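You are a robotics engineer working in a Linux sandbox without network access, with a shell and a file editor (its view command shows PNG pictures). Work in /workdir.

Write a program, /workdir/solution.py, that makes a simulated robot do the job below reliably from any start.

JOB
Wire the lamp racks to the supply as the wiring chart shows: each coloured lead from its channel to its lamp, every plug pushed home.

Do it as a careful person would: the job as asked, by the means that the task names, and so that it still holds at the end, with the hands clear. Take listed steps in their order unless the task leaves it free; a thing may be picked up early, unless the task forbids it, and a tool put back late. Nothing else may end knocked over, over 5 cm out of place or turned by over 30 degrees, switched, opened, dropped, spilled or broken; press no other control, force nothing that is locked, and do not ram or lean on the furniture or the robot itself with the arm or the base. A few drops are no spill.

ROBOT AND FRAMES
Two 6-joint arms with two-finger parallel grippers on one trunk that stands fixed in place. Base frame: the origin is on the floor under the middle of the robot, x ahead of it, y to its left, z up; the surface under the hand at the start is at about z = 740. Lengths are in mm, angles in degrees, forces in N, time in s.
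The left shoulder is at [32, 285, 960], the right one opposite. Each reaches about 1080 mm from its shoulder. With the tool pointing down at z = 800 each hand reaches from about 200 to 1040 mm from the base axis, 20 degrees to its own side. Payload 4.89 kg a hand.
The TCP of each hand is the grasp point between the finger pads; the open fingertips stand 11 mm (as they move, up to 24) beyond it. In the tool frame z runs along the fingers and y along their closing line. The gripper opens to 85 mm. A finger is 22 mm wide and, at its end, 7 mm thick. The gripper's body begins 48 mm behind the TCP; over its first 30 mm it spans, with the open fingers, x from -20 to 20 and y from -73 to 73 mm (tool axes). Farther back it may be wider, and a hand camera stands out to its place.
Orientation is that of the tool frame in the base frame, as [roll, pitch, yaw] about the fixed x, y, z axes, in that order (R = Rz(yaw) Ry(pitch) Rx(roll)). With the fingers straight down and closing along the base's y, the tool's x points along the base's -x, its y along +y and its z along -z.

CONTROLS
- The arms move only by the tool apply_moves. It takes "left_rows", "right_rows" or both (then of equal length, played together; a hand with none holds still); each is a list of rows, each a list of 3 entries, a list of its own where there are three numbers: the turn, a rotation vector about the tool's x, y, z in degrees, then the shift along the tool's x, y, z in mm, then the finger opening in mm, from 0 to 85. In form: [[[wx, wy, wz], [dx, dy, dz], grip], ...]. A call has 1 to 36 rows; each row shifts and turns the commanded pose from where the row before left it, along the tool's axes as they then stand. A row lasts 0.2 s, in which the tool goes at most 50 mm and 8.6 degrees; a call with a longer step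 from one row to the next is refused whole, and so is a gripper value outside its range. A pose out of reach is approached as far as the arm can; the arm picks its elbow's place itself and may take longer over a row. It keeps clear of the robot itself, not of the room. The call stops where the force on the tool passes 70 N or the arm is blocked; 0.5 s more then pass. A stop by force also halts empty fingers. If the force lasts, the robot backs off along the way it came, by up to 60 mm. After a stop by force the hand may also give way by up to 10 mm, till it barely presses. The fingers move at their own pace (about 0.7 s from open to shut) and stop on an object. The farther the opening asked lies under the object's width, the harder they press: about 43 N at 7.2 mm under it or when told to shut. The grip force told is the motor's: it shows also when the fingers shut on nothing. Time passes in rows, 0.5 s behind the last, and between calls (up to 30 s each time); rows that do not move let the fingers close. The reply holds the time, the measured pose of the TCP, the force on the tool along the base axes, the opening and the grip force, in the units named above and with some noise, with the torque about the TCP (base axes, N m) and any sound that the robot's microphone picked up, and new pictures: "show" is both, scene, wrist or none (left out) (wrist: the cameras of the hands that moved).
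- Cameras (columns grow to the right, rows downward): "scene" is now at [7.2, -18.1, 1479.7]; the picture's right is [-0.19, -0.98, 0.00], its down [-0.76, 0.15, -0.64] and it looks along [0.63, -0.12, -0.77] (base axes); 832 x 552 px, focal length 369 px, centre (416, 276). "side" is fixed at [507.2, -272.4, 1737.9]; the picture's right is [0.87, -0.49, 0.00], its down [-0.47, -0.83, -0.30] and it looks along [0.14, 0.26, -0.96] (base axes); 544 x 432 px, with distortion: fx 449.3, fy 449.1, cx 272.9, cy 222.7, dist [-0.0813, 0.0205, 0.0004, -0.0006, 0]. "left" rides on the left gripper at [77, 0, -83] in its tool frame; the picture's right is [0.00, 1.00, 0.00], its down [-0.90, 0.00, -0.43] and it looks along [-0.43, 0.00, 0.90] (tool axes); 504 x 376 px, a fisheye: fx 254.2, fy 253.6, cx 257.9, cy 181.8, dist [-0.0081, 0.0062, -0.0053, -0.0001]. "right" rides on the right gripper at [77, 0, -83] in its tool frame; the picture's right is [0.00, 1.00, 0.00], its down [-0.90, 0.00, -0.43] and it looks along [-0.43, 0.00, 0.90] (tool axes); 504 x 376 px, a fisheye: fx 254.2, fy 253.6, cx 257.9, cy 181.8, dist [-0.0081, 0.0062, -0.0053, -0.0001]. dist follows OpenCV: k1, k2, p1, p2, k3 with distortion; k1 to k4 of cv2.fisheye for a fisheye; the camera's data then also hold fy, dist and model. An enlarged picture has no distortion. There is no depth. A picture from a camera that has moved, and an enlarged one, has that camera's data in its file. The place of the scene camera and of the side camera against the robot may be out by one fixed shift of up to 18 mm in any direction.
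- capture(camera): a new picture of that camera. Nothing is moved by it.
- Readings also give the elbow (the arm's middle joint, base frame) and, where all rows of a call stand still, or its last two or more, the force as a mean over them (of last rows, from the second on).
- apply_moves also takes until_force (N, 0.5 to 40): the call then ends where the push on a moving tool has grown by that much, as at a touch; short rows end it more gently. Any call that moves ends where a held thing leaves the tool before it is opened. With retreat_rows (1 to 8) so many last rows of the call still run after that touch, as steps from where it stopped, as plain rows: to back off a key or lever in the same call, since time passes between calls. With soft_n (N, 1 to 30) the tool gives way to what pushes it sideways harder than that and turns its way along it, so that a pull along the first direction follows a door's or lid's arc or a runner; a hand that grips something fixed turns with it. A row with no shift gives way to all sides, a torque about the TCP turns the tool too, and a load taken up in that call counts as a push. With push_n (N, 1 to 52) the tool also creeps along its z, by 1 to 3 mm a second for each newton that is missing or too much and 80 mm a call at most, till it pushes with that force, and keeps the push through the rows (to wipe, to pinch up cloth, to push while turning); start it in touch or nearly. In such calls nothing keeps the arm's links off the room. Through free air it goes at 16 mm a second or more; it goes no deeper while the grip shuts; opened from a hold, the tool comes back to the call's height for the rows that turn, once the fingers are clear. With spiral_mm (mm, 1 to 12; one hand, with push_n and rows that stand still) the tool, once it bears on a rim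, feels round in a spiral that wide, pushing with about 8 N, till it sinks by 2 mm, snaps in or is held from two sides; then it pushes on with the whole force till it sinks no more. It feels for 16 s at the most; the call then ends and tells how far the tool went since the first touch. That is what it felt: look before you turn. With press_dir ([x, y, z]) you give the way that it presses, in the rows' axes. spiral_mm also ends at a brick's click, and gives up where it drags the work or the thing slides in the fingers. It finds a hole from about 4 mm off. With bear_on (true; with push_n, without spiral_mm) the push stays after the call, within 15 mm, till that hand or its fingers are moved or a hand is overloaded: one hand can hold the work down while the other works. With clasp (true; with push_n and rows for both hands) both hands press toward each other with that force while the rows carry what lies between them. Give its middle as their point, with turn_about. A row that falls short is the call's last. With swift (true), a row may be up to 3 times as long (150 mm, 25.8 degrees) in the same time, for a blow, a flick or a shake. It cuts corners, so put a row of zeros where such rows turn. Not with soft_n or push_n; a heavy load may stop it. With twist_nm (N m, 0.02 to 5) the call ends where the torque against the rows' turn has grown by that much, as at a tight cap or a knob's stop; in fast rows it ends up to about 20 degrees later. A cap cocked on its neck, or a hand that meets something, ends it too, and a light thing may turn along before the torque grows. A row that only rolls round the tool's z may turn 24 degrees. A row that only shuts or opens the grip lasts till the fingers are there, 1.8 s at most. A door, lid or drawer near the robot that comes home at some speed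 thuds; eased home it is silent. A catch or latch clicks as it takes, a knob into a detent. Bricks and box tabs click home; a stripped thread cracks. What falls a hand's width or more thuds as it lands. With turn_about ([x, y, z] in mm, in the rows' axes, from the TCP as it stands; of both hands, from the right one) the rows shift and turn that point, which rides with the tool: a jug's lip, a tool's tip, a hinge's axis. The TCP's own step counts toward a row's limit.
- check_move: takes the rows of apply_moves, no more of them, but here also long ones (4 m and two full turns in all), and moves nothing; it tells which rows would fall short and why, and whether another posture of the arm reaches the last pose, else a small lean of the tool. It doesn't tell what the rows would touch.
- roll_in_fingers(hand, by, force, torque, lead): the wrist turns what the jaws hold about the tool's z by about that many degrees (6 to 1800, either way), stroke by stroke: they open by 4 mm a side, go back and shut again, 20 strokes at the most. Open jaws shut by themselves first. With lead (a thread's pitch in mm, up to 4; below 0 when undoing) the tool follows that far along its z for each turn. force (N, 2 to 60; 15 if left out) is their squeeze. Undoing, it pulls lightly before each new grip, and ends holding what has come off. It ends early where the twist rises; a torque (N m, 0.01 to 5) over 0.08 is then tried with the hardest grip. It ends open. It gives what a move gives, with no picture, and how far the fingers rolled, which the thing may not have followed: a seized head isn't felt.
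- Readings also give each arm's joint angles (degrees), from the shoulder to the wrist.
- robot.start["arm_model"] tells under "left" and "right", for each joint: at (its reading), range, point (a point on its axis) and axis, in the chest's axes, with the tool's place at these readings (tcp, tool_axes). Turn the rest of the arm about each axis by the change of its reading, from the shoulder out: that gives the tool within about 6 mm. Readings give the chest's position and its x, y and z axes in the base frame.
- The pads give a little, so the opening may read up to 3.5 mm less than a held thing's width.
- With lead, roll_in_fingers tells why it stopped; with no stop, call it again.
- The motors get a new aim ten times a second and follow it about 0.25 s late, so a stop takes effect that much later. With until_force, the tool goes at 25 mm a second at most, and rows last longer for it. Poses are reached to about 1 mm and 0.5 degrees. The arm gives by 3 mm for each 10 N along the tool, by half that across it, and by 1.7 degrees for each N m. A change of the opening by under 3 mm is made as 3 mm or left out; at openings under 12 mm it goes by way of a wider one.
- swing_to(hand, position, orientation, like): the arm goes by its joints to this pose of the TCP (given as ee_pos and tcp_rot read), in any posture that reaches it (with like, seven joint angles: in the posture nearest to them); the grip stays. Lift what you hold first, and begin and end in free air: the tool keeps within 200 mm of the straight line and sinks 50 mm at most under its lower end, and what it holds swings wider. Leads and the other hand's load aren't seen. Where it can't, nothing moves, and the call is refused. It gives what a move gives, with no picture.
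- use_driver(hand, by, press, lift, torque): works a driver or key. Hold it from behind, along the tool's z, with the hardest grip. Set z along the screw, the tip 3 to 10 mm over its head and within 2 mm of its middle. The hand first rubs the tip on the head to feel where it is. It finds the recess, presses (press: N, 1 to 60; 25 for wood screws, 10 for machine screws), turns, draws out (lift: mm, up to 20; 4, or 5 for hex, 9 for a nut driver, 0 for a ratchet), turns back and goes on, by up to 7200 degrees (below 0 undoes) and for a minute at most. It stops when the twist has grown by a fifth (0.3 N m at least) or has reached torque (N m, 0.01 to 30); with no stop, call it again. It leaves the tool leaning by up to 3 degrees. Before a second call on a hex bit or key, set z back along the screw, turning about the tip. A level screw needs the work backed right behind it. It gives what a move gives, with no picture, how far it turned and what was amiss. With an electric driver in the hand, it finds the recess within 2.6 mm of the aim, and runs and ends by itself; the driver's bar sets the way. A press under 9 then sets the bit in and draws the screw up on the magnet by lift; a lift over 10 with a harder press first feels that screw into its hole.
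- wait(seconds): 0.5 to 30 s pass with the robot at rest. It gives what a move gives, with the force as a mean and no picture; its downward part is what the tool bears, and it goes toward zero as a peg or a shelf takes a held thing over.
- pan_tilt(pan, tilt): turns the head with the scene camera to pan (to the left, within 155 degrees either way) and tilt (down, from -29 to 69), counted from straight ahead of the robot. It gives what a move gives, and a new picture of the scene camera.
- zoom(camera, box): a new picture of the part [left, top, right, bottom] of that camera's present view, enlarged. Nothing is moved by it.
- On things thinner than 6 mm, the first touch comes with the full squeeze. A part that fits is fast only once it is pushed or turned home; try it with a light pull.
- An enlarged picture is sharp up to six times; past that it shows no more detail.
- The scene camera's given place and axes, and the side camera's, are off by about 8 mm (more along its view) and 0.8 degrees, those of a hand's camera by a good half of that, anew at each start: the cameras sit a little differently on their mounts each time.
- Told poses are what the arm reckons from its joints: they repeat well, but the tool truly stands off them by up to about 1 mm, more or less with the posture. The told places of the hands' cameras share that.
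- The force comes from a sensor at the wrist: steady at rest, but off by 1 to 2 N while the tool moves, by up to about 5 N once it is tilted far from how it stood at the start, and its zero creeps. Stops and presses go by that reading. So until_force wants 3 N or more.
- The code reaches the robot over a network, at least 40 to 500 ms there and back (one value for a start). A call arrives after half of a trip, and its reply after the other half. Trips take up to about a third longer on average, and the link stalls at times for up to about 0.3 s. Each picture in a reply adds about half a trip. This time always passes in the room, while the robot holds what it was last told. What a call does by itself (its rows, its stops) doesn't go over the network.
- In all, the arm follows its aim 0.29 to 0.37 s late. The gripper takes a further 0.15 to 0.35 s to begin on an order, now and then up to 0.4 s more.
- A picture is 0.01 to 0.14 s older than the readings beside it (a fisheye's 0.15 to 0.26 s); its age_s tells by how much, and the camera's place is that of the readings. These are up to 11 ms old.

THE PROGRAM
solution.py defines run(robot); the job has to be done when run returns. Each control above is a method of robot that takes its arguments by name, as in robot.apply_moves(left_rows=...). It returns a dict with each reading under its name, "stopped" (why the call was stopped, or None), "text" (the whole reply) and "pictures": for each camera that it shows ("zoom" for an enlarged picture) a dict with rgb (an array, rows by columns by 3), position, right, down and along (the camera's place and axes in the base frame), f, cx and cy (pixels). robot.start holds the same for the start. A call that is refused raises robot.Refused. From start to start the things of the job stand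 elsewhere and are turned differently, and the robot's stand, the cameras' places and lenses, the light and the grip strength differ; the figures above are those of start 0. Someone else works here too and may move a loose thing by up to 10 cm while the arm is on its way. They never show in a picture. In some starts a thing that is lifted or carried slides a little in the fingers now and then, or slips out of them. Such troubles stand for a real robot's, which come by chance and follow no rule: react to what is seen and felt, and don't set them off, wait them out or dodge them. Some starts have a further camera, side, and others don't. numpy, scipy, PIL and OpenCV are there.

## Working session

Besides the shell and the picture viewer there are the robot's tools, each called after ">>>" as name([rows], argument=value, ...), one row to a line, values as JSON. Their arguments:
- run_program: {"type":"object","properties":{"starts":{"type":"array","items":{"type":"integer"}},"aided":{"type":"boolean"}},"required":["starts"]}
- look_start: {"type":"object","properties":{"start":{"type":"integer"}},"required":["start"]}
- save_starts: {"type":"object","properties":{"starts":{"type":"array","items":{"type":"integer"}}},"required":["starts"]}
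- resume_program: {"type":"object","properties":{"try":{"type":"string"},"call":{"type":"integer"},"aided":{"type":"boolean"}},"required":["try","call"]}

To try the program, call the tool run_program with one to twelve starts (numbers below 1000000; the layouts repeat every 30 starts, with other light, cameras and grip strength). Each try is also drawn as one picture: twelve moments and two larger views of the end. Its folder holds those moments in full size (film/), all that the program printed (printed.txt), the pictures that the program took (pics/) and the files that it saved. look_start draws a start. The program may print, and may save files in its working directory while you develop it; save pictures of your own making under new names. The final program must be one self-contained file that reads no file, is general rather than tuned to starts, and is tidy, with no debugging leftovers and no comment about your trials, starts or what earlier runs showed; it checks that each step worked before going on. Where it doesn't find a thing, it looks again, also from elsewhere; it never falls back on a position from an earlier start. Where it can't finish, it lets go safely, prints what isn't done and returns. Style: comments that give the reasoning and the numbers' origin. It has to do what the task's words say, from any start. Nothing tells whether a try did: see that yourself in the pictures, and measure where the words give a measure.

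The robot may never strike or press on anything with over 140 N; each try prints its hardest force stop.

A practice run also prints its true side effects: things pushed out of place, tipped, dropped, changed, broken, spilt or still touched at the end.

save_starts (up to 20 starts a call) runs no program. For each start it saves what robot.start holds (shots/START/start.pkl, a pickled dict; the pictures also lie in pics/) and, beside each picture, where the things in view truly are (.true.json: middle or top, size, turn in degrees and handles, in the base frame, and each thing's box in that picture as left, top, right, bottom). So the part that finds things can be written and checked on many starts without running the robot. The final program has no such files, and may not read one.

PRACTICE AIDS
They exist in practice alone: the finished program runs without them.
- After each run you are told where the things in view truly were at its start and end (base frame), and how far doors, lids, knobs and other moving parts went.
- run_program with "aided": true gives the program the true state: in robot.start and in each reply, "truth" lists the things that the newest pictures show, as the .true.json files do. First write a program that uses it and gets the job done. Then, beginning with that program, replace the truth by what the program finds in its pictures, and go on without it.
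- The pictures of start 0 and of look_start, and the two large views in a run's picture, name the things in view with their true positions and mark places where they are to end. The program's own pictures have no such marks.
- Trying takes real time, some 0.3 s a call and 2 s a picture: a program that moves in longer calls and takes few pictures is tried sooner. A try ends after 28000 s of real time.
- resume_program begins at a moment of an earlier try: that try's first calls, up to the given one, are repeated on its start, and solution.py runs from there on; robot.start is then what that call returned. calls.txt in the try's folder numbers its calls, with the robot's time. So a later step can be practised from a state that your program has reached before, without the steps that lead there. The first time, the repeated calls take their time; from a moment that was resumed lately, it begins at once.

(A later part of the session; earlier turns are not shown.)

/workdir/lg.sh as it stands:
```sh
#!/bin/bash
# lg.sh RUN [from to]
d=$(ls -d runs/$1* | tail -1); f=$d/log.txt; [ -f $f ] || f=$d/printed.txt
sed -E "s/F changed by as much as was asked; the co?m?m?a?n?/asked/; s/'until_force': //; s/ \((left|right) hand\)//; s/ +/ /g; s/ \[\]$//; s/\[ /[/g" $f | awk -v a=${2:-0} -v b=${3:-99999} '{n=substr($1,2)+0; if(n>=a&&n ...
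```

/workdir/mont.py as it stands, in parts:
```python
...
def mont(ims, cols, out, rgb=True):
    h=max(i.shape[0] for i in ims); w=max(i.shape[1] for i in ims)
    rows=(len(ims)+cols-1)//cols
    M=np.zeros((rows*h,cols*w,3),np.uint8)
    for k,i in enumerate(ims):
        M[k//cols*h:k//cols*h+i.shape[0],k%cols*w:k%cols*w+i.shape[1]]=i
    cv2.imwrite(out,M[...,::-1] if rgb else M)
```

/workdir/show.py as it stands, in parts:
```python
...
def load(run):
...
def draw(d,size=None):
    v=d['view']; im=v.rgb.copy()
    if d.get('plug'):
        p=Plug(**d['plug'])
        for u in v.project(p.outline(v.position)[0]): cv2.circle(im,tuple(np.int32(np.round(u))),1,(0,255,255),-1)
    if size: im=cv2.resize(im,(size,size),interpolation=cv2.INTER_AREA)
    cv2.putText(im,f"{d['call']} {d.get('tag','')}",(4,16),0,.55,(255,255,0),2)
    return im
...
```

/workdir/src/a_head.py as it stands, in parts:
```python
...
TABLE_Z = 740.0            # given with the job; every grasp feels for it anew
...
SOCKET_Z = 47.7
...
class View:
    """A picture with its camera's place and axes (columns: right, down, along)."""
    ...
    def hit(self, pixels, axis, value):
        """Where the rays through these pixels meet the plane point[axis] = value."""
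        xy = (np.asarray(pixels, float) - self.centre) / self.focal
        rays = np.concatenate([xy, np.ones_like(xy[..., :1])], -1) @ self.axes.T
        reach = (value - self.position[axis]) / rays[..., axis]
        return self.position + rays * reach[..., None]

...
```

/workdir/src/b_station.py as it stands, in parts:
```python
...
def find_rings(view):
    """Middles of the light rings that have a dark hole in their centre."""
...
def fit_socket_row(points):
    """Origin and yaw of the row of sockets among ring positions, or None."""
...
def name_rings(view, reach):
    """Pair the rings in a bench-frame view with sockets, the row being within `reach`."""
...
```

```bash
cd /workdir && python3 sm.py 019 && ./lg.sh 019_start10 0 140
```

```text
019_start10 [2047|4623s] sq (32.4, 33.4)  not home at F; the black lead is not home at 6; the black lead is not home at E
    bluB@33:--- gre4@73:- greD@98:T greD@111:r- yel2@141:-p yelC@169:- red1@197:+ redA@217:r--- redA@255:--- redA@292:T redA@305:--- redA@342:T redA@355:r--- redA@394:T redA@407:--- redA@444:T redA@457:--- whiF@497:- whi5@526:ra whi5@544:T whi5@561:- blu3@590:T blu3@607:r-P redA@639:T redA@653:r--- bluB@692:T bluB@705:--- redA@742:ra--- bluB@780:T bluB@793:a redA@805:ra--- bluB@844:T bluB@857:r--- bluB@895:T bluB@908:- redA@933:T redA@946:r--- bla6@988:ra blaE@1006:- bla6@1035:T bla6@1052:a- redA@1083:T redA@1096:r--- redA@1141:T redA@1156:r--- redA@1201:T redA@1214:--- redA@1257:T redA@1270:r--- redA@1315:Th redA@1331:--- redA@1375:T redA@1388:--- redA@1433:T redA@1446:--- redA@1491:T redA@1514:---+ whi5@1829:a-P gre4@1857:T gre4@1870:ra- gre4@1907:T gre4@1920:ra gre4@1933:- gre4@1968:Th gre4@1977:T gre4@1990:ra gre4@2003:T gre4@2016:ra+u
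019_start13 [299|819s] sq (43.5, 44.3) All twelve plugs are home.
    whiF@33:+ whi5@52:+ bla6@75:+ blaE@94:r+ bluB@118:+ blu3@138:+ yel2@160:+ yelC@180:+ red1@202:+ redA@222:r+ gre4@243:r+ greD@266:ra+uu
019_start16 [317|774s] sq (33.3, 34.4) All twelve plugs are home.
    bla6@29:-P blaE@56:+ yel2@79:+ yelC@99:+ redA@121:+ red1@141:+ bluB@163:+ blu3@183:ra blu3@196:r+ whi5@218:+ whiF@237:+ gre4@256:ra greD@270:r+ gre4@290:+
019_start17 [310|845s] sq (38.3, 39.3) All twelve plugs are home.
    bluB@31:+ blu3@51:+ redA@73:+ red1@93:+ whiF@115:+ whi5@134:+ bla6@157:+ blaE@176:+ yel2@199:r+ yelC@221:+ gre4@241:ra+ greD@263:fu greD@283:+
019_start26 [306|772s] sq (40.3, 41.4) All twelve plugs are home.
    whiF@29:+ whi5@48:+ bluB@71:+ blu3@91:+ gre4@113:+ greD@132:T greD@145:+ bla6@168:+ blaE@187:T blaE@200:+ yel2@220:+ yelC@239:+ redA@258:ra+ red1@280:+
019_start28 [304|749s] sq (36.2, 37.4) All twelve plugs are home.
    bluB@29:+ blu3@49:+ whiF@71:+ whi5@90:+ gre4@113:+ greD@132:+ bla6@155:+ blaE@174:+ yel2@194:+ yelC@213:+ redA@232:ra+ red1@254:h red1@265:T red1@278:+
[8|11s] adjust left [3] [-0.1 -0. -1.1 -2.6 -0.1 0.2 828. 44.5 740. -2.8] 0.21
[10|13s] adjust left [3, 3] [4.3 -7.1 -4.1 -0.4 0.3 0.4 826.5 27.4 740. -1.2] 0.63
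[12|16s] adjust left [3, 3, 3] [6.3 -7. -0.8 -0.5 -0.6 -0.5 831.4 29.2 739.9 0.2] 1.2
[14|19s] adjust left [3, 3, 3, 4] [4.6 -3.9 -1.4 -0.3 -0.1 0.1 830.3 30.5 739.5 -0.5] 1.43
[16|21s] adjust left [3, 3, 3, 4, 5] [-0.4 -2.7 7.5 0.1 -0.2 0. 830.2 34.5 739.7 -0.1] 2.59
[19|29s] adjust right [3] [0.2 0. 1.6 -2.7 0. 0.2 825.2 39.5 740. -2.3] 0.43
[21|31s] adjust right [3, 2] [-1.8 -0.5 -0.5 0.6 -0.1 -0.1 823.4 25.8 740. 0.7] 1.26
[23|34s] adjust right [3, 2, 3] [-9.8 -1.3 -2.6 -0.1 0.7 -0. 832.3 29.9 740. -0.2] 1.29
[27|39s] adjust right [3, 2, 3, 5] [-7.7 -5.9 -1.4 -0.9 0.2 -0.9 829.9 30.1 740.2 0.4] 1.58
[30|46s] option red A [-102. 263.5] -26 0.98 (0, 12, 0) 159
[30|46s] option red 1 [-128.5 213.8] -24 0.98 (0, 12, 0) 102
[30|46s] option yellow C [-94.5 401. ] 22 0.87 (13, 12, -25) 321
[30|46s] option yellow 2 [-68. 350.5] 30 0.91 (2, 12, 0) 77
[30|46s] option blue B [-73. 126.] 0 0.99 (0, 12, 0) 73
[30|46s] option blue 3 [-74. 69.5] -2 0.98 (0, 12, 0) 118
[33|53s] option green 4 [-96.8 -114.8] 22 0.92 (0, 12, 0) 77
[33|53s] option green D [-76.8 -165.5] 22 0.9 (0, 12, 0) 158
[33|53s] option white 5 [-108. -10.2] -14 1.0 (0, 12, 0) 308
[33|53s] option white F [-121.5 -63.5] -14 0.99 (0, 12, 0) 108
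[33|53s] option black 6 [-169. -211.2] 28 0.93 (95, 12, 0) 521
[33|53s] option black E [-142.5 -258.5] 30 0.97 (0, 12, 0) 300
[33|53s] ===== blue B
[36|60s] close [-74.3 125.9 6.5] -0.63 [1.0, 0.68]
[36|60s] grips [(0, 12, 0), (6, 12, -15), (6, 12, 15), (10, 12, -25)] tows [0, 0, 4] tries 0
[40|70s] touch 0.39 lean 12 run_in 0 cost 0.0
[42|72s] down [-74.3 125.8 7. ] -0.59 1.57 1.0
[43|74s] grip 12.7 32.6
[47|86s] before [-3.7 0. 20.8] moved [-0.2 -0.4 0.2] -0.5 0.1 0.74 hole [0. 2.1 -3.5] 0.4
[49|92s] move l [-30.7 250.3 66.4] aim [-12.3 250.4 67.9] F [-1.4 0.1 -0.4] op 12.7 ASTRAY {22.959999999999997} st 13: asked
[49|92s] pushed 22.96 [3.2 -0.1 -1.6] [-1.4 0.1 -0.4] False
[51|93s] before [-3.5 -0.4 20.6] moved [-2.1 0.1 0.4] -0.44 4.62 0.74 hole [0. 2.2 3.1] 0.45
[51|93s] stalled [-2. -0.3 2.7]
[53|95s] before [-1.5 -0.3 19.9] moved [-0.6 -0.1 0.1] 0.19 5.75 0.76 hole [0. 2.7 -2.7] 0.42
[55|100s] move l [-29.5 250.3 66.3] aim [-8.7 250.4 66.6] F [-0.9 -0.6 -1.3] op 12.7 ASTRAY {23.169999999999998} st 10: asked
[55|100s] pushed 23.17 [1.1 -0.2 0.1] [-0.9 -0.6 -1.3] False
[57|101s] before [-1. -0.4 19.7] moved [-0.2 0. -0. ] 0.36 5.61 0.74 hole [0. 2.7 2.4] 0.43
[57|101s] stalled [-2.5 -0. 1.6]
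[59|104s] before [-0.7 -0.4 19.7] moved [0.1 -0. -0.1] -0.25 6.57 0.74 hole [0. 2.2 3.5] 0.39
[61|108s] move l [-29.7 250.6 63.9] aim [-8.5 250.4 64. ] F [-1.1 -0.4 -0.4] op 12.7 ASTRAY {23.169999999999998} st 9: asked
[61|108s] pushed 23.17 [0.4 -0.1 0.1] [-1.1 -0.4 -0.4] False
[63|109s] before [-0.8 -0.4 19.9] moved [0. -0. -0.2] -0.1 7.13 0.74 hole [0. 2.8 0. ] 0.46
[63|109s] stalled [-2.4 0.1 -0.7]
[66|118s] move l [-99.3 249.3 38.3] aim [-99.8 250. 36.5] F [-0.7 -0.3 1.7] op 12.7 {5} st 6: asked
[70|130s] option red A [-101.8 264.8] -26 0.98 (10, 12, -15) 200
[70|130s] option red 1 [-128.8 213.8] -24 0.98 (0, 12, 0) 102
[70|130s] option yellow C [-94.2 400.8] 22 0.86 (13, 12, -25) 320
[70|130s] option yellow 2 [-68. 350.2] 30 0.91 (7, 12, -15) 95
[70|130s] option blue B [-89.5 245.5] 6 0.99 (27, 12, 25) 314
[70|130s] option blue 3 [-75.5 79.5] -32 0.98 (0, 12, 0) 100
[73|137s] option green 4 [-96.5 -114.2] 22 0.91 (0, 12, 0) 77
[73|137s] option green D [-77. -165.2] 22 0.9 (0, 12, 0) 158
[73|137s] option white 5 [-107.8 -10.2] -14 1.0 (0, 12, 0) 308
[73|137s] option white F [-121.8 -63.2] -14 1.0 (0, 12, 0) 108
[73|137s] option black 6 [-169. -210.5] 28 0.94 (97, 12, 0) 530
[73|137s] option black E [-142.8 -258.5] 30 0.97 (0, 12, 0) 300
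[73|137s] ===== green 4
[75|140s] close [-94.4 -112.8 6.5] 21.52 [0.89, 0.71]
[75|140s] grips [(0, 12, 0), (6, 12, -15), (6, 12, 15), (10, 12, -25)] tows [0, 4, 4] tries 0
[79|149s] touch 0.57 lean 12 run_in 0 cost 0.0
[81|151s] down [-93.5 -112.5 2.8] 20.43 5.09 0.76
[82|153s] grip 12.7 32.5
[86|164s] before [-3.7 0. 24.7] moved [1. -1.1 -0.2] 0.58 -1.57 0.55 hole [0. 3.8 -1.2] 0.58
[88|170s] move r [-26.8 -21. 72.9] aim [-14.1 -20.9 72. ] F [-1.5 -0.8 0.7] op 12.7 ASTRAY {22.75} st 18: asked
[88|170s] pushed 22.75 [9.5 0.6 0.1] [-1.5 -0.8 0.7] False
[90|172s] before [-4.7 -1.1 25. ] moved [1.3 -0.1 -0.7] 0.58 -5.15 0.68 hole [0. 5.1 -5.1] 0.52
[90|172s] stalled [7.2 0. -1.2]
[92|174s] press [2.8 0.5 0.2] 6.19 3.72 0.13
[98|191s] option green D [-25.5 -27.2] 2 0.97 None -274
[98|191s] option white 5 [-108. -10.2] -14 1.0 (7, 12, -15) 336
[98|191s] option white F [-121.5 -63.5] -12 1.0 (0, 12, 0) 108
[98|191s] option black 6 [-168. -210.5] 30 0.96 (0, 12, 0) 142
[98|191s] option black E [-142.5 -258.5] 28 0.97 (0, 12, 0) 300
[98|191s] ===== green D
[100|194s] close [-21.9 -24.1 6.5] 2.29 [0.79, 0.68]
[100|194s] grips [] tows [8, 9, 11] tries 0
[100|194s] tow [-65.9 -25.9 2. ] 2.29 0 15.0 0.0 by [-70. 0. 0.] -0.0
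[104|203s] touch 0.54 lean 0 run_in 0.0 cost 8.0
[107|210s] towed 2.9
[111|224s] option green D [-95.2 -27.8] 4 0.96 (20, 12, 25) -523
[111|224s] option white 5 [-114. -7.2] -14 1.0 (8, 12, -15) 345
[111|224s] option white F [-121.5 -63.2] -14 1.0 (0, 12, 0) 114
[111|224s] option black 6 [-167.8 -210.5] 30 0.94 (0, 12, 0) 143
[111|224s] option black E [-142.8 -258.5] 30 0.97 (0, 12, 0) 300
[111|224s] ===== green D
[113|227s] close [-91.1 -24.2 6.5] 4.17 [0.89, 0.68]
[113|227s] grips [(21, 12, 15), (21, 12, 25), (25, 12, 35), (29, 12, -45)] tows [6, 7, 8] tries 0
[117|237s] touch 0.67 lean 12 run_in 15 cost 21.4
[120|240s] down [-89.9 -24.2 2.3] 3.69 5.93 0.75
[121|242s] grip 12.7 32.8
[125|256s] before [-4.5 0. 25.2] moved [3.1 -1.1 -1.3] 0.36 -4.73 0.66 hole [0. -5.1 -2.2] 0.41
[127|262s] move r [-30.2 -194.4 72.4] aim [-18.3 -193.9 72.8] F [-3.1 -0.2 1.7] op 12.7 ASTRAY {22.959999999999997} st 19: asked
[127|262s] pushed 22.96 [11. 0.3 -0.5] [-3.1 -0.2 1.7] False
[129|264s] before [-7.4 -1.1 26.9] moved [0.4 -0.1 -0.2] 0.63 -1.56 0.66 hole [0. -5.1 -5.1] 0.41
[129|264s] stalled [7. -0.9 -1.1]
[131|266s] press [10. 0. 0.] 0.0 0.0 0.0
[138|287s] option red A [-102. 264.8] -26 0.98 (10, 12, -15) 200
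[138|287s] option red 1 [-128.8 213.8] -24 0.98 (0, 12, 0) 102
[138|287s] option yellow C [-94.5 401. ] 22 0.85 (13, 12, -15) 320
[138|287s] option yellow 2 [-68.5 350.2] 28 0.91 (7, 12, 0) 95
[138|287s] option blue B [-89.8 245.5] 6 0.98 (27, 12, 25) 315
[138|287s] option blue 3 [-75.2 79.2] -32 0.98 (0, 12, 0) 101
```

View /workdir/runs/019_start10/film.png

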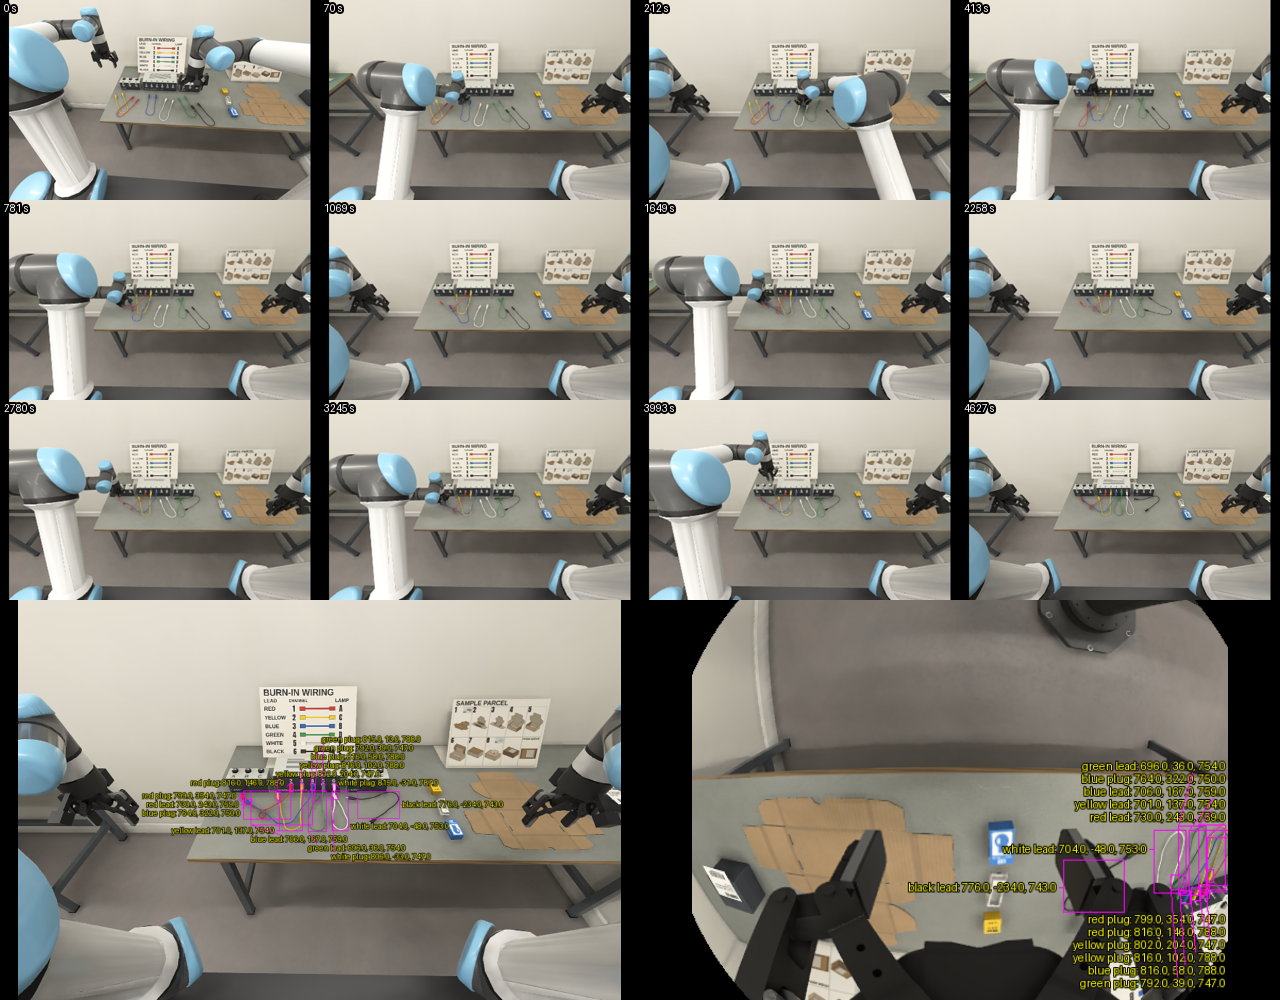

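```bash
cd /workdir && ls runs/019_start10/pics | head -30; for r in runs/019_* runs/018_*; do echo $r; grep adjust $r/log.txt | awk '{print $3, $NF}' | tr '\n' ' '; echo; done; cat mont.py; cat show.py
```

```text
000_left.json
000_left.png
000_right.json
000_right.png
000_scene.json
000_scene.png
000_side.json
000_side.png
004_scene.json
004_scene.png
005_zoom.json
005_zoom.png
006_zoom.json
006_zoom.png
007_zoom.json
007_zoom.png
009_zoom.json
009_zoom.png
012_zoom.json
012_zoom.png
014_zoom.json
014_zoom.png
017_zoom.json
017_zoom.png
019_zoom.json
019_zoom.png
023_zoom.json
023_zoom.png
026_zoom.json
026_zoom.png
runs/019_start10
left 0.21 left 0.63 left 1.2 left 1.43 left 2.59 right 0.43 right 1.26 right 1.29 right 1.58 
runs/019_start13
left 0.02 left 0.09 left 0.11 left 0.09 right 0.03 right 0.06 right 0.06 right 0.09 
runs/019_start16
left 0.03 left 0.04 left 0.05 left 0.05 right 0.05 right 0.05 right 0.06 right 0.06 
runs/019_start17
left 0.04 left 0.05 left 0.06 left 0.07 right 0.05 right 0.07 right 0.06 right 0.12 
runs/019_start26
left 0.03 left 0.04 left 0.13 left 0.14 right 0.02 right 0.03 right 0.09 right 0.12 
runs/019_start28
left 0.03 left 0.07 left 0.08 left 0.09 right 0.01 right 0.06 right 0.08 right 0.09 
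runs/018_start1
left 0.03 left 0.03 left 0.06 left 0.06 right 0.04 right 0.06 right 0.06 right 0.07 
runs/018_start2
left 0.04 left 0.07 left 0.06 left 0.05 right 0.05 right 0.03 right 0.06 right 0.05 
runs/018_start4
left 0.03 left 0.09 left 0.09 left 0.09 right 0.01 right 0.05 right 0.07 right 0.07 
import cv2, numpy as np, sys
def mont(ims, cols, out, rgb=True):
    h=max(i.shape[0] for i in ims); w=max(i.shape[1] for i in ims)
    rows=(len(ims)+cols-1)//cols
    M=np.zeros((rows*h,cols*w,3),np.uint8)
    for k,i in enumerate(ims):
        M[k//cols*h:k//cols*h+i.shape[0],k%cols*w:k%cols*w+i.shape[1]]=i
    cv2.imwrite(out,M[...,::-1] if rgb else M)
import json,pickle,sys,glob,os
from mont import mont
exec(''.join(l for n in('a_head','b_station','c_leads') for l in open(f'src/{n}.py') if not l.rstrip().endswith('# dev')))
def load(run):
    V=pickle.load(open(run+'/views.pkl','rb'))
    F=sorted(glob.glob(run+'/pics/*_zoom.png'),key=lambda f:int(os.path.basename(f).split('_')[0]))
    F=[f for f in F if abs(json.load(open(f[:-3]+'json'))['position'][2]-1480)>80]
    if len(F)!=len(V): print('pics',len(F),'views',len(V))
    for d,f in zip(V,F):
        if True:
            d['view']=View(dict(d['meta'],rgb=cv2.imread(f)[...,::-1]),d['position'],d['axes'])
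    return [d for d in V if 'view' in d]
def draw(d,size=None):
    v=d['view']; im=v.rgb.copy()
    if d.get('plug'):
        p=Plug(**d['plug'])
        for u in v.project(p.outline(v.position)[0]): cv2.circle(im,tuple(np.int32(np.round(u))),1,(0,255,255),-1)
    if size: im=cv2.resize(im,(size,size),interpolation=cv2.INTER_AREA)
    cv2.putText(im,f"{d['call']} {d.get('tag','')}",(4,16),0,.55,(255,255,0),2)
    return im
if __name__=='__main__':
    run=sorted(glob.glob('runs/'+sys.argv[1]+'*'))[-1]; V=load(run); sel=sys.argv[2]
    lo,hi=(int(sys.argv[3]),int(sys.argv[4])) if len(sys.argv)>4 else (0,9999)
    V=[d for d in V if (sel=='all' or d.get('tag') in sel.split(',')) and lo<=d['call']<=hi][:24]
    n=len(V); cols=4 if n<=8 else 5 if n<=15 else 6; size=min(504,1800//cols)
    mont([draw(d,size) for d in V],min(cols,n),'v/a.png'); print(run,n)
```

```bash
cd /workdir && python3 show.py 019_start10 all 0 28 && cp v/a.png v/b.png && python3 - <<'E'
import cv2
from mont import mont
mont([cv2.imread(f'runs/019_start10/pics/{n}_zoom.png') for n in ('005','006')],2,'v/a.png',rgb=False)
E
```

```text
runs/019_start10 10
```

View /workdir/v/b.png

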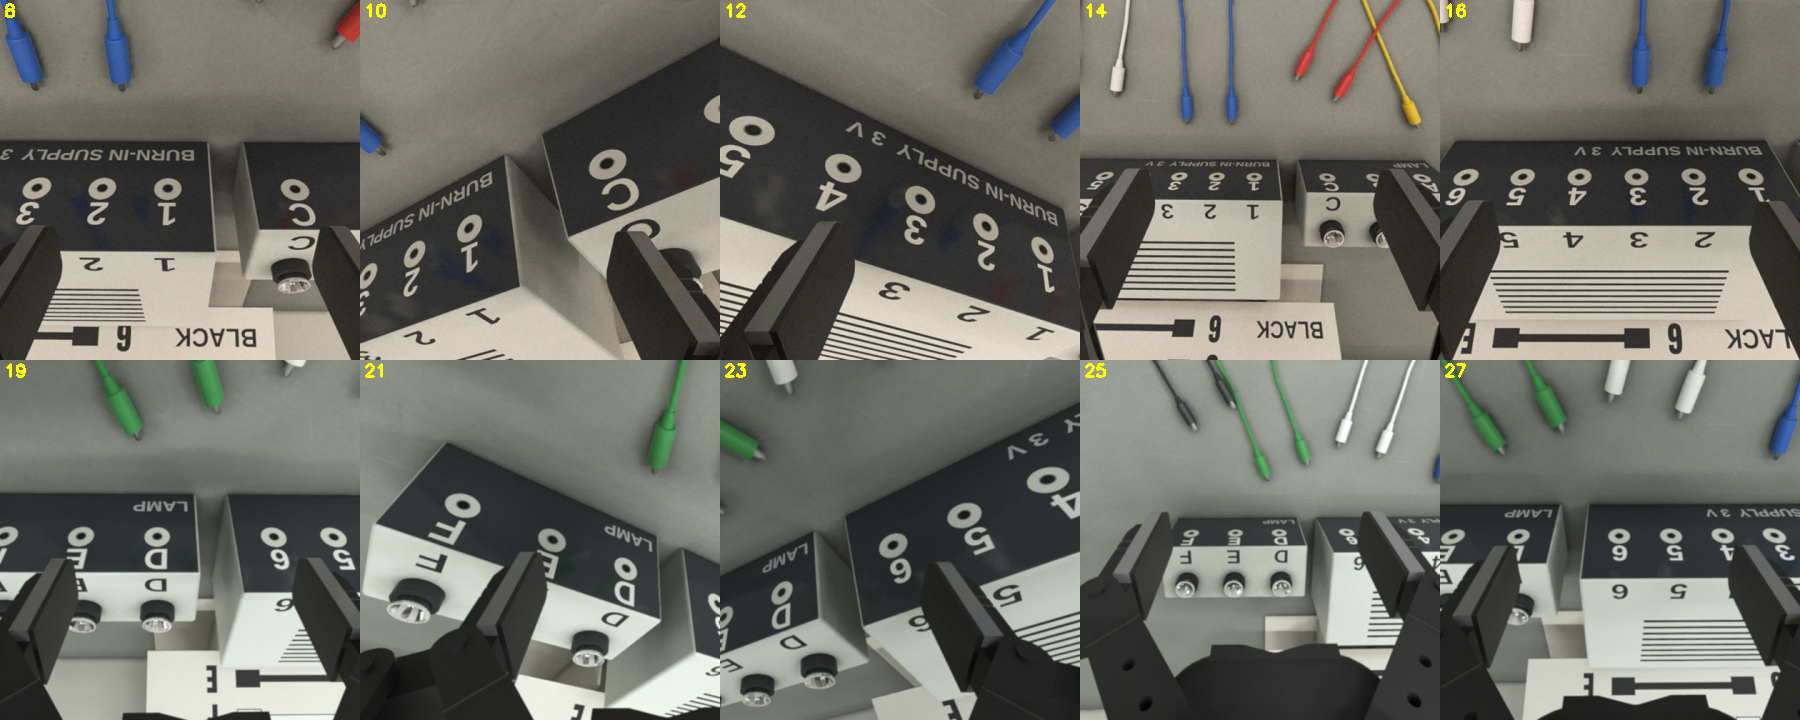

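View /workdir/v/a.png

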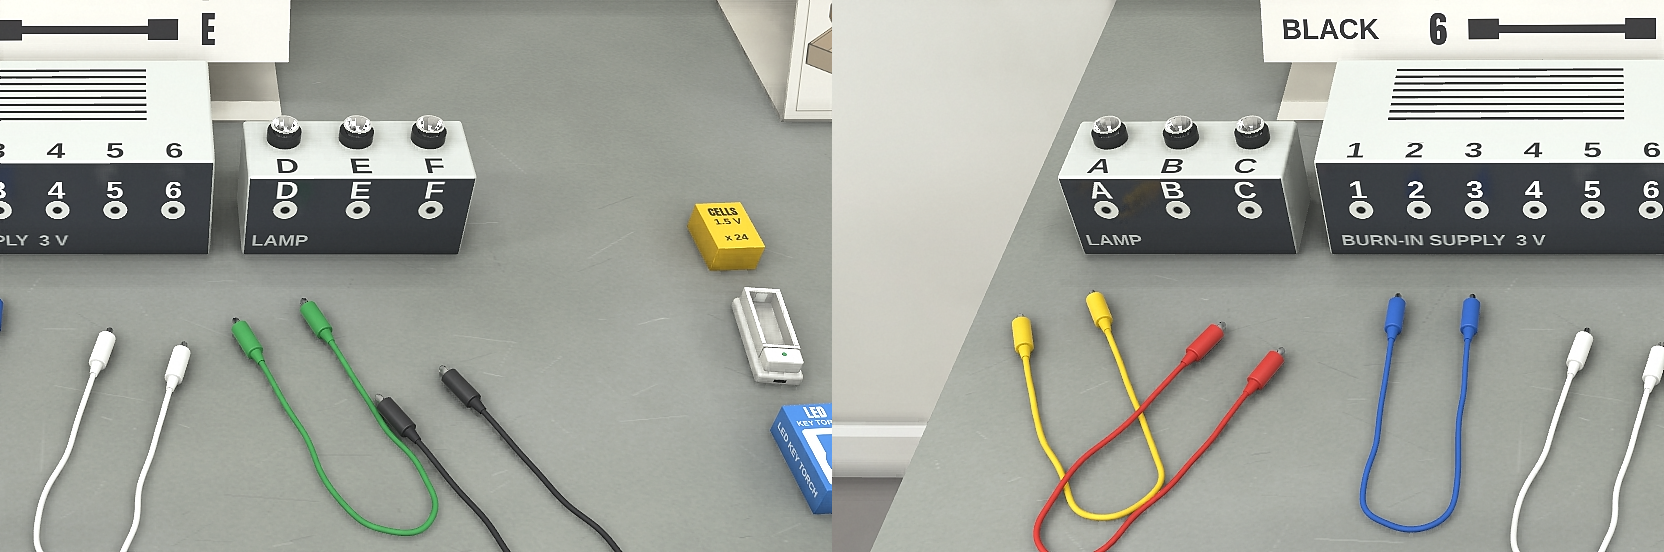

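```bash
cd /workdir && cat > t9.py <<'E'
import sys
from show import *
run=sorted(glob.glob('runs/'+sys.argv[1]+'*'))[-1]
def pic(n):
    j=json.load(open(f'{run}/pics/{n}.json')); j['rgb']=cv2.imread(f'{run}/pics/{n}.png')[...,::-1]; return j
np.set_printoptions(precision=1,suppress=True,linewidth=200)
pts=[]
for n in('005_zoom','006_zoom'):
    v=View(pic(n)); p=v.hit(find_rings(v),2,TABLE_Z+SOCKET_Z); pts.append(p); print(p[np.argsort(-p[:,1])][:,:2].T)
print(fit_socket_row(np.vstack(pts)), v.position)
for d in load(run)[:10]:
    v=d['view']; px=find_rings(v); p=v.hit(px,2,SOCKET_Z)
    print(d['call'],d['origin'],np.degrees(np.arctan2(d['frame'][1,0],d['frame'][0,0])).round(1),d['pose'][0]); print('   ',p[np.argsort(-p[:,1])][:,:2].tolist().__repr__()[:0],p[np.argsort(-p[:,1])][:,:2].T.round(1).tolist(), {k:v.hit(u,2,SOCKET_Z)[:2].round(1).tolist() for k,u in name_rings(v,28).items()})
E
python3 t9.py 019_start10
```

```text
[[ 841.1  841.2  841.2  841.4  841.5  841.6]
 [  30.3  -14.5  -59.3 -146.1 -202.5 -258.8]]
[[840.8 840.8 840.9 840.9 840.9 841.  841.  841.1 841.2]
 [360.4 305.2 249.9 164.  119.5  74.9  30.2 -14.5 -59.3]]
(array([841.1,  53. ]), np.float64(0.08733853139287012), np.float64(1.022235102391451)) [  16.6    0.1 1490.7]
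8 [823.2  51.8 740. ] 0.1 [-70.4 150.  140.5]
     [[11.8, 11.1, 10.9, 10.7], [230.7, 140.5, 94.1, 47.9]] {'B': [11.8, 230.7], '1': [10.9, 94.1], '2': [10.7, 47.9]}
10 [828.   44.5 740. ] -2.8 [-70.7 190.2 125.4]
     [[6.5, 7.8, 8.5, 9.1], [241.0, 149.7, 104.3, 60.6]] {'B': [6.5, 241.0], '1': [8.5, 104.3], '2': [9.1, 60.6]}
12 [826.5  27.4 740. ] -1.2 [-70.2  70.5 126.1]
     [[5.4, 5.8, 6.3, 6.7, 7.1], [164.7, 116.9, 69.3, 21.9, -25.1]] {'3': [6.7, 21.9], '2': [6.3, 69.3], '4': [7.1, -25.1]}
14 [831.4  29.2 739.9] 0.2 [-110.4  170.4  260.3]
     [[3.8, 3.0, 2.3, 2.1, 1.8, 1.1], [366.8, 250.2, 161.0, 115.2, 69.7, -20.8]] {'B': [3.0, 250.2], '1': [2.1, 115.2], '2': [1.8, 69.7], '4': [1.1, -20.8]}
16 [830.3  30.5 739.5] -0.5 [-90.2  60.  171.1]
     [[0.2, 0.1, 0.0, -0.1, -0.2, -0.3], [165.5, 118.7, 72.1, 25.7, -20.4, -66.3]] {'4': [-0.2, -20.4], '1': [0.1, 118.7], '2': [0.0, 72.1], '3': [-0.1, 25.7], '5': [-0.3, -66.3]}
19 [823.2  51.8 740. ] 0.1 [ -70.3 -150.2  140.2]
     [[-1.8, -1.8, -1.8, -1.8], [-46.0, -86.7, -166.0, -217.8]] {'D': [-1.8, -217.8], '4': [-1.8, -46.0], '5': [-1.8, -86.7]}
21 [825.2  39.5 740. ] -2.3 [ -70.2 -190.   125.9]
     [[-5.0, -4.3, -3.6], [-154.0, -204.8, -254.7]] {'D': [-4.3, -204.8], 'E': [-3.6, -254.7]}
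23 [823.4  25.8 740. ] 0.7 [-69.9 -70.5 125.9]
     [[-0.1, -0.6, -1.0, -1.7], [24.7, -16.2, -57.4, -137.9]] {'5': [-1.0, -57.4], '4': [-0.6, -16.2], '3': [-0.1, 24.7]}
25 [832.3  29.9 740. ] -0.2 [-110.2 -170.3  260.8]
     [[], []] {}
27 [832.3  29.9 740. ] -0.2 [-90.4 -59.9 170.4]
     [[-2.0, -1.9, -1.9, -1.8, -1.6, -1.5], [64.8, 22.9, -19.0, -61.2, -143.0, -196.3]] {'5': [-1.8, -61.2], '3': [-1.9, 22.9], '4': [-1.9, -19.0], 'D': [-1.5, -196.3], '2': [-2.0, 64.8]}
```

```bash
cd /workdir && python3 - <<'E'
from show import *
ims=[]
for r in('019_start13','019_start17','019_start16'):
    V=[d for d in load('runs/'+r) if d.get('tag')=='check'][-4:]
    ims+=[draw(d,440) for d in V]
mont(ims,4,'v/a.png')
E
for r in 13 17 16; do grep check runs/019_start$r/log.txt | cut -d' ' -f3-7 | tr '\n' ';'; echo; done; ./lg.sh 019_start13 266 300; ./lg.sh 019_start17 263 300
```

```text
A 0.19 -1 2 1.0;B 0.25 1 2 1.0;C 0.19 0 1 1.0;1 -0.39 -1 2 1.0;2 -0.53 0 2 1.0;3 -0.34 -1 2 1.0;4 -0.82 0 3 1.0;5 -0.22 4 0 0.95;6 -0.68 1 2 1.0;D 0.9 -4 0 1.0;E 0.58 0 2 1.0;F 1.09 -1 0 1.0;
A -0.2 0 2 1.0;B -0.27 0 3 1.0;C -0.26 1 2 1.0;1 -0.04 0 2 1.0;2 -0.16 0 3 1.0;3 -0.08 0 2 1.0;4 -0.2 0 4 1.0;5 0.72 2 0 1.0;6 -0.24 1 3 1.0;D -0.87 -1 2 1.0;E -0.99 0 3 1.0;F -1.43 0 -1 0.92;
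A -0.7 0 1 1.0;B -0.72 0 1 1.0;C -0.46 1 1 1.0;1 -0.36 -1 1 1.0;2 -0.12 0 2 1.0;3 -0.35 0 1 1.0;4 -0.07 0 2 1.0;5 0.7 3 1 1.0;6 0.22 0 1 0.92;D 0.02 0 2 1.0;E 0.03 0 2 1.0;F -0.84 -1 0 0.89;
[266|734s] option green D [-115.8 -117.8] 44 0.9 (213, 12, -15) -184
[266|734s] ===== green D
[268|737s] close [-117.6 -117.9 6.5] 42.55 [0.66, 0.45]
[268|737s] grips [(48, 12, 15), (51, 12, 25), (53, 12, 25), (58, 22, 15)] tows [28, 34, 34] tries 0
[272|747s] touch 1.33 lean 12 run_in 15 cost 48.4
[275|751s] down [-117.8 -117.9 6.9] 41.95 -1.29 0.34
[275|751s] down again [-116.5 -120.7 6.3] 43.19 -0.64 0.58
[277|755s] grip 12.9 43.8
[281|767s] before [-3.1 0. 22.3] moved [0.1 0.3 -0.2] -0.16 -1.55 0.47 hole [0. -0.2 -0.5] 0.92
[283|776s] move r [-21.6 -195.6 68.8] aim [-11.5 -195.5 69.2] F [-29.8 3.5 4.2] op 12.9 ASTRAY {30.0} ['heard: snap']
[283|776s] pushed 30.0 [13.4 1.4 0.3] [-29.8 3.5 4.2] True
[285|780s] move r [-18.3 -196.2 72.2] aim [-70. -195.6 240. ] F [-2.3 1.2 0.6] op 19.6 ASTRAY {5} st 3: asked
[287|786s] move r [-46.4 -186.6 133.7] aim [-70. -189.6 240. ] F [-0.6 3.2 -2. ] op 19.9 ASTRAY {5} st 15: asked
[292|801s] check A 0.19 -1 2 1.0 hole 0.52
[292|801s] check B 0.25 1 2 1.0 hole 0.48
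[292|801s] check C 0.19 0 1 1.0 hole 0.15
[294|805s] check 1 -0.39 -1 2 1.0 hole 0.49
[294|805s] check 2 -0.53 0 2 1.0 hole 0.03
[294|805s] check 3 -0.34 -1 2 1.0 hole 0.49
[297|815s] check 4 -0.82 0 3 1.0 hole 0.51
[297|815s] check 5 -0.22 4 0 0.95 hole -0.03
[297|815s] check 6 -0.68 1 2 1.0 hole 0.46
[299|819s] check D 0.9 -4 0 1.0 hole 0.53
[299|819s] check E 0.58 0 2 1.0 hole 0.47
[299|819s] check F 1.09 -1 0 1.0 hole 0.09
[263|717s] option green D [-140. -135.8] -98 0.75 (41, 12, 0) -398
[263|717s] ===== green D
[265|722s] close [-140.9 -137.1 6.4] -97.27 [0.84, 0.61]
[265|722s] grips [(24, 12, 0), (37, 12, 0), (39, 22, 0), (41, 12, -45)] tows [16, 23, 24] tries 0
[269|732s] touch 0.06 lean 12 run_in 0 cost 24.1
[271|734s] down [-141.2 -137.1 5.7] -98.1 1.08 0.84
[272|737s] grip 12.8 38.5
[274|744s] move r [-105.7 -159.8 94.3] aim [-80. -195. 95.7] F [1.2 3.4 -1.3] op 12.8 ASTRAY {7.0} st 13: asked
[279|761s] move r [-86.1 -158.9 145. ] aim [-70. -160.1 240. ] F [-0.9 2.8 -1.3] op 19.2 ASTRAY {5} st 20: asked
[283|771s] option green D [-99.5 -167. ] -78 0.93 (0, 12, 0) -600
[283|771s] ===== green D
[285|775s] close [-99.1 -168.2 6.4] -78.92 [1.0, 0.68]
[285|775s] grips [(0, 12, 0), (6, 12, -15), (6, 12, 15), (10, 12, 25)] tows [0, 7, 11] tries 0
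[289|786s] touch -0.04 lean 12 run_in 0 cost 0.0
[291|788s] down [-99.4 -168.4 5.3] -78.9 1.41 0.91
[292|790s] grip 12.8 38.6
[296|801s] before [-3.9 0. 21.3] moved [-0.2 0.1 0.1] -0.13 0.11 0.74 hole [0. -0.2 -0.9] 0.95
[298|809s] move r [-20.8 -195. 67.7] aim [-11.4 -195.3 68.3] F [-28. -1.4 4.3] op 12.8 ASTRAY {27.37} ['heard: snap']
[298|809s] pushed 27.37 [14.3 -0.1 -0.8] [-28. -1.4 4.3] True
```

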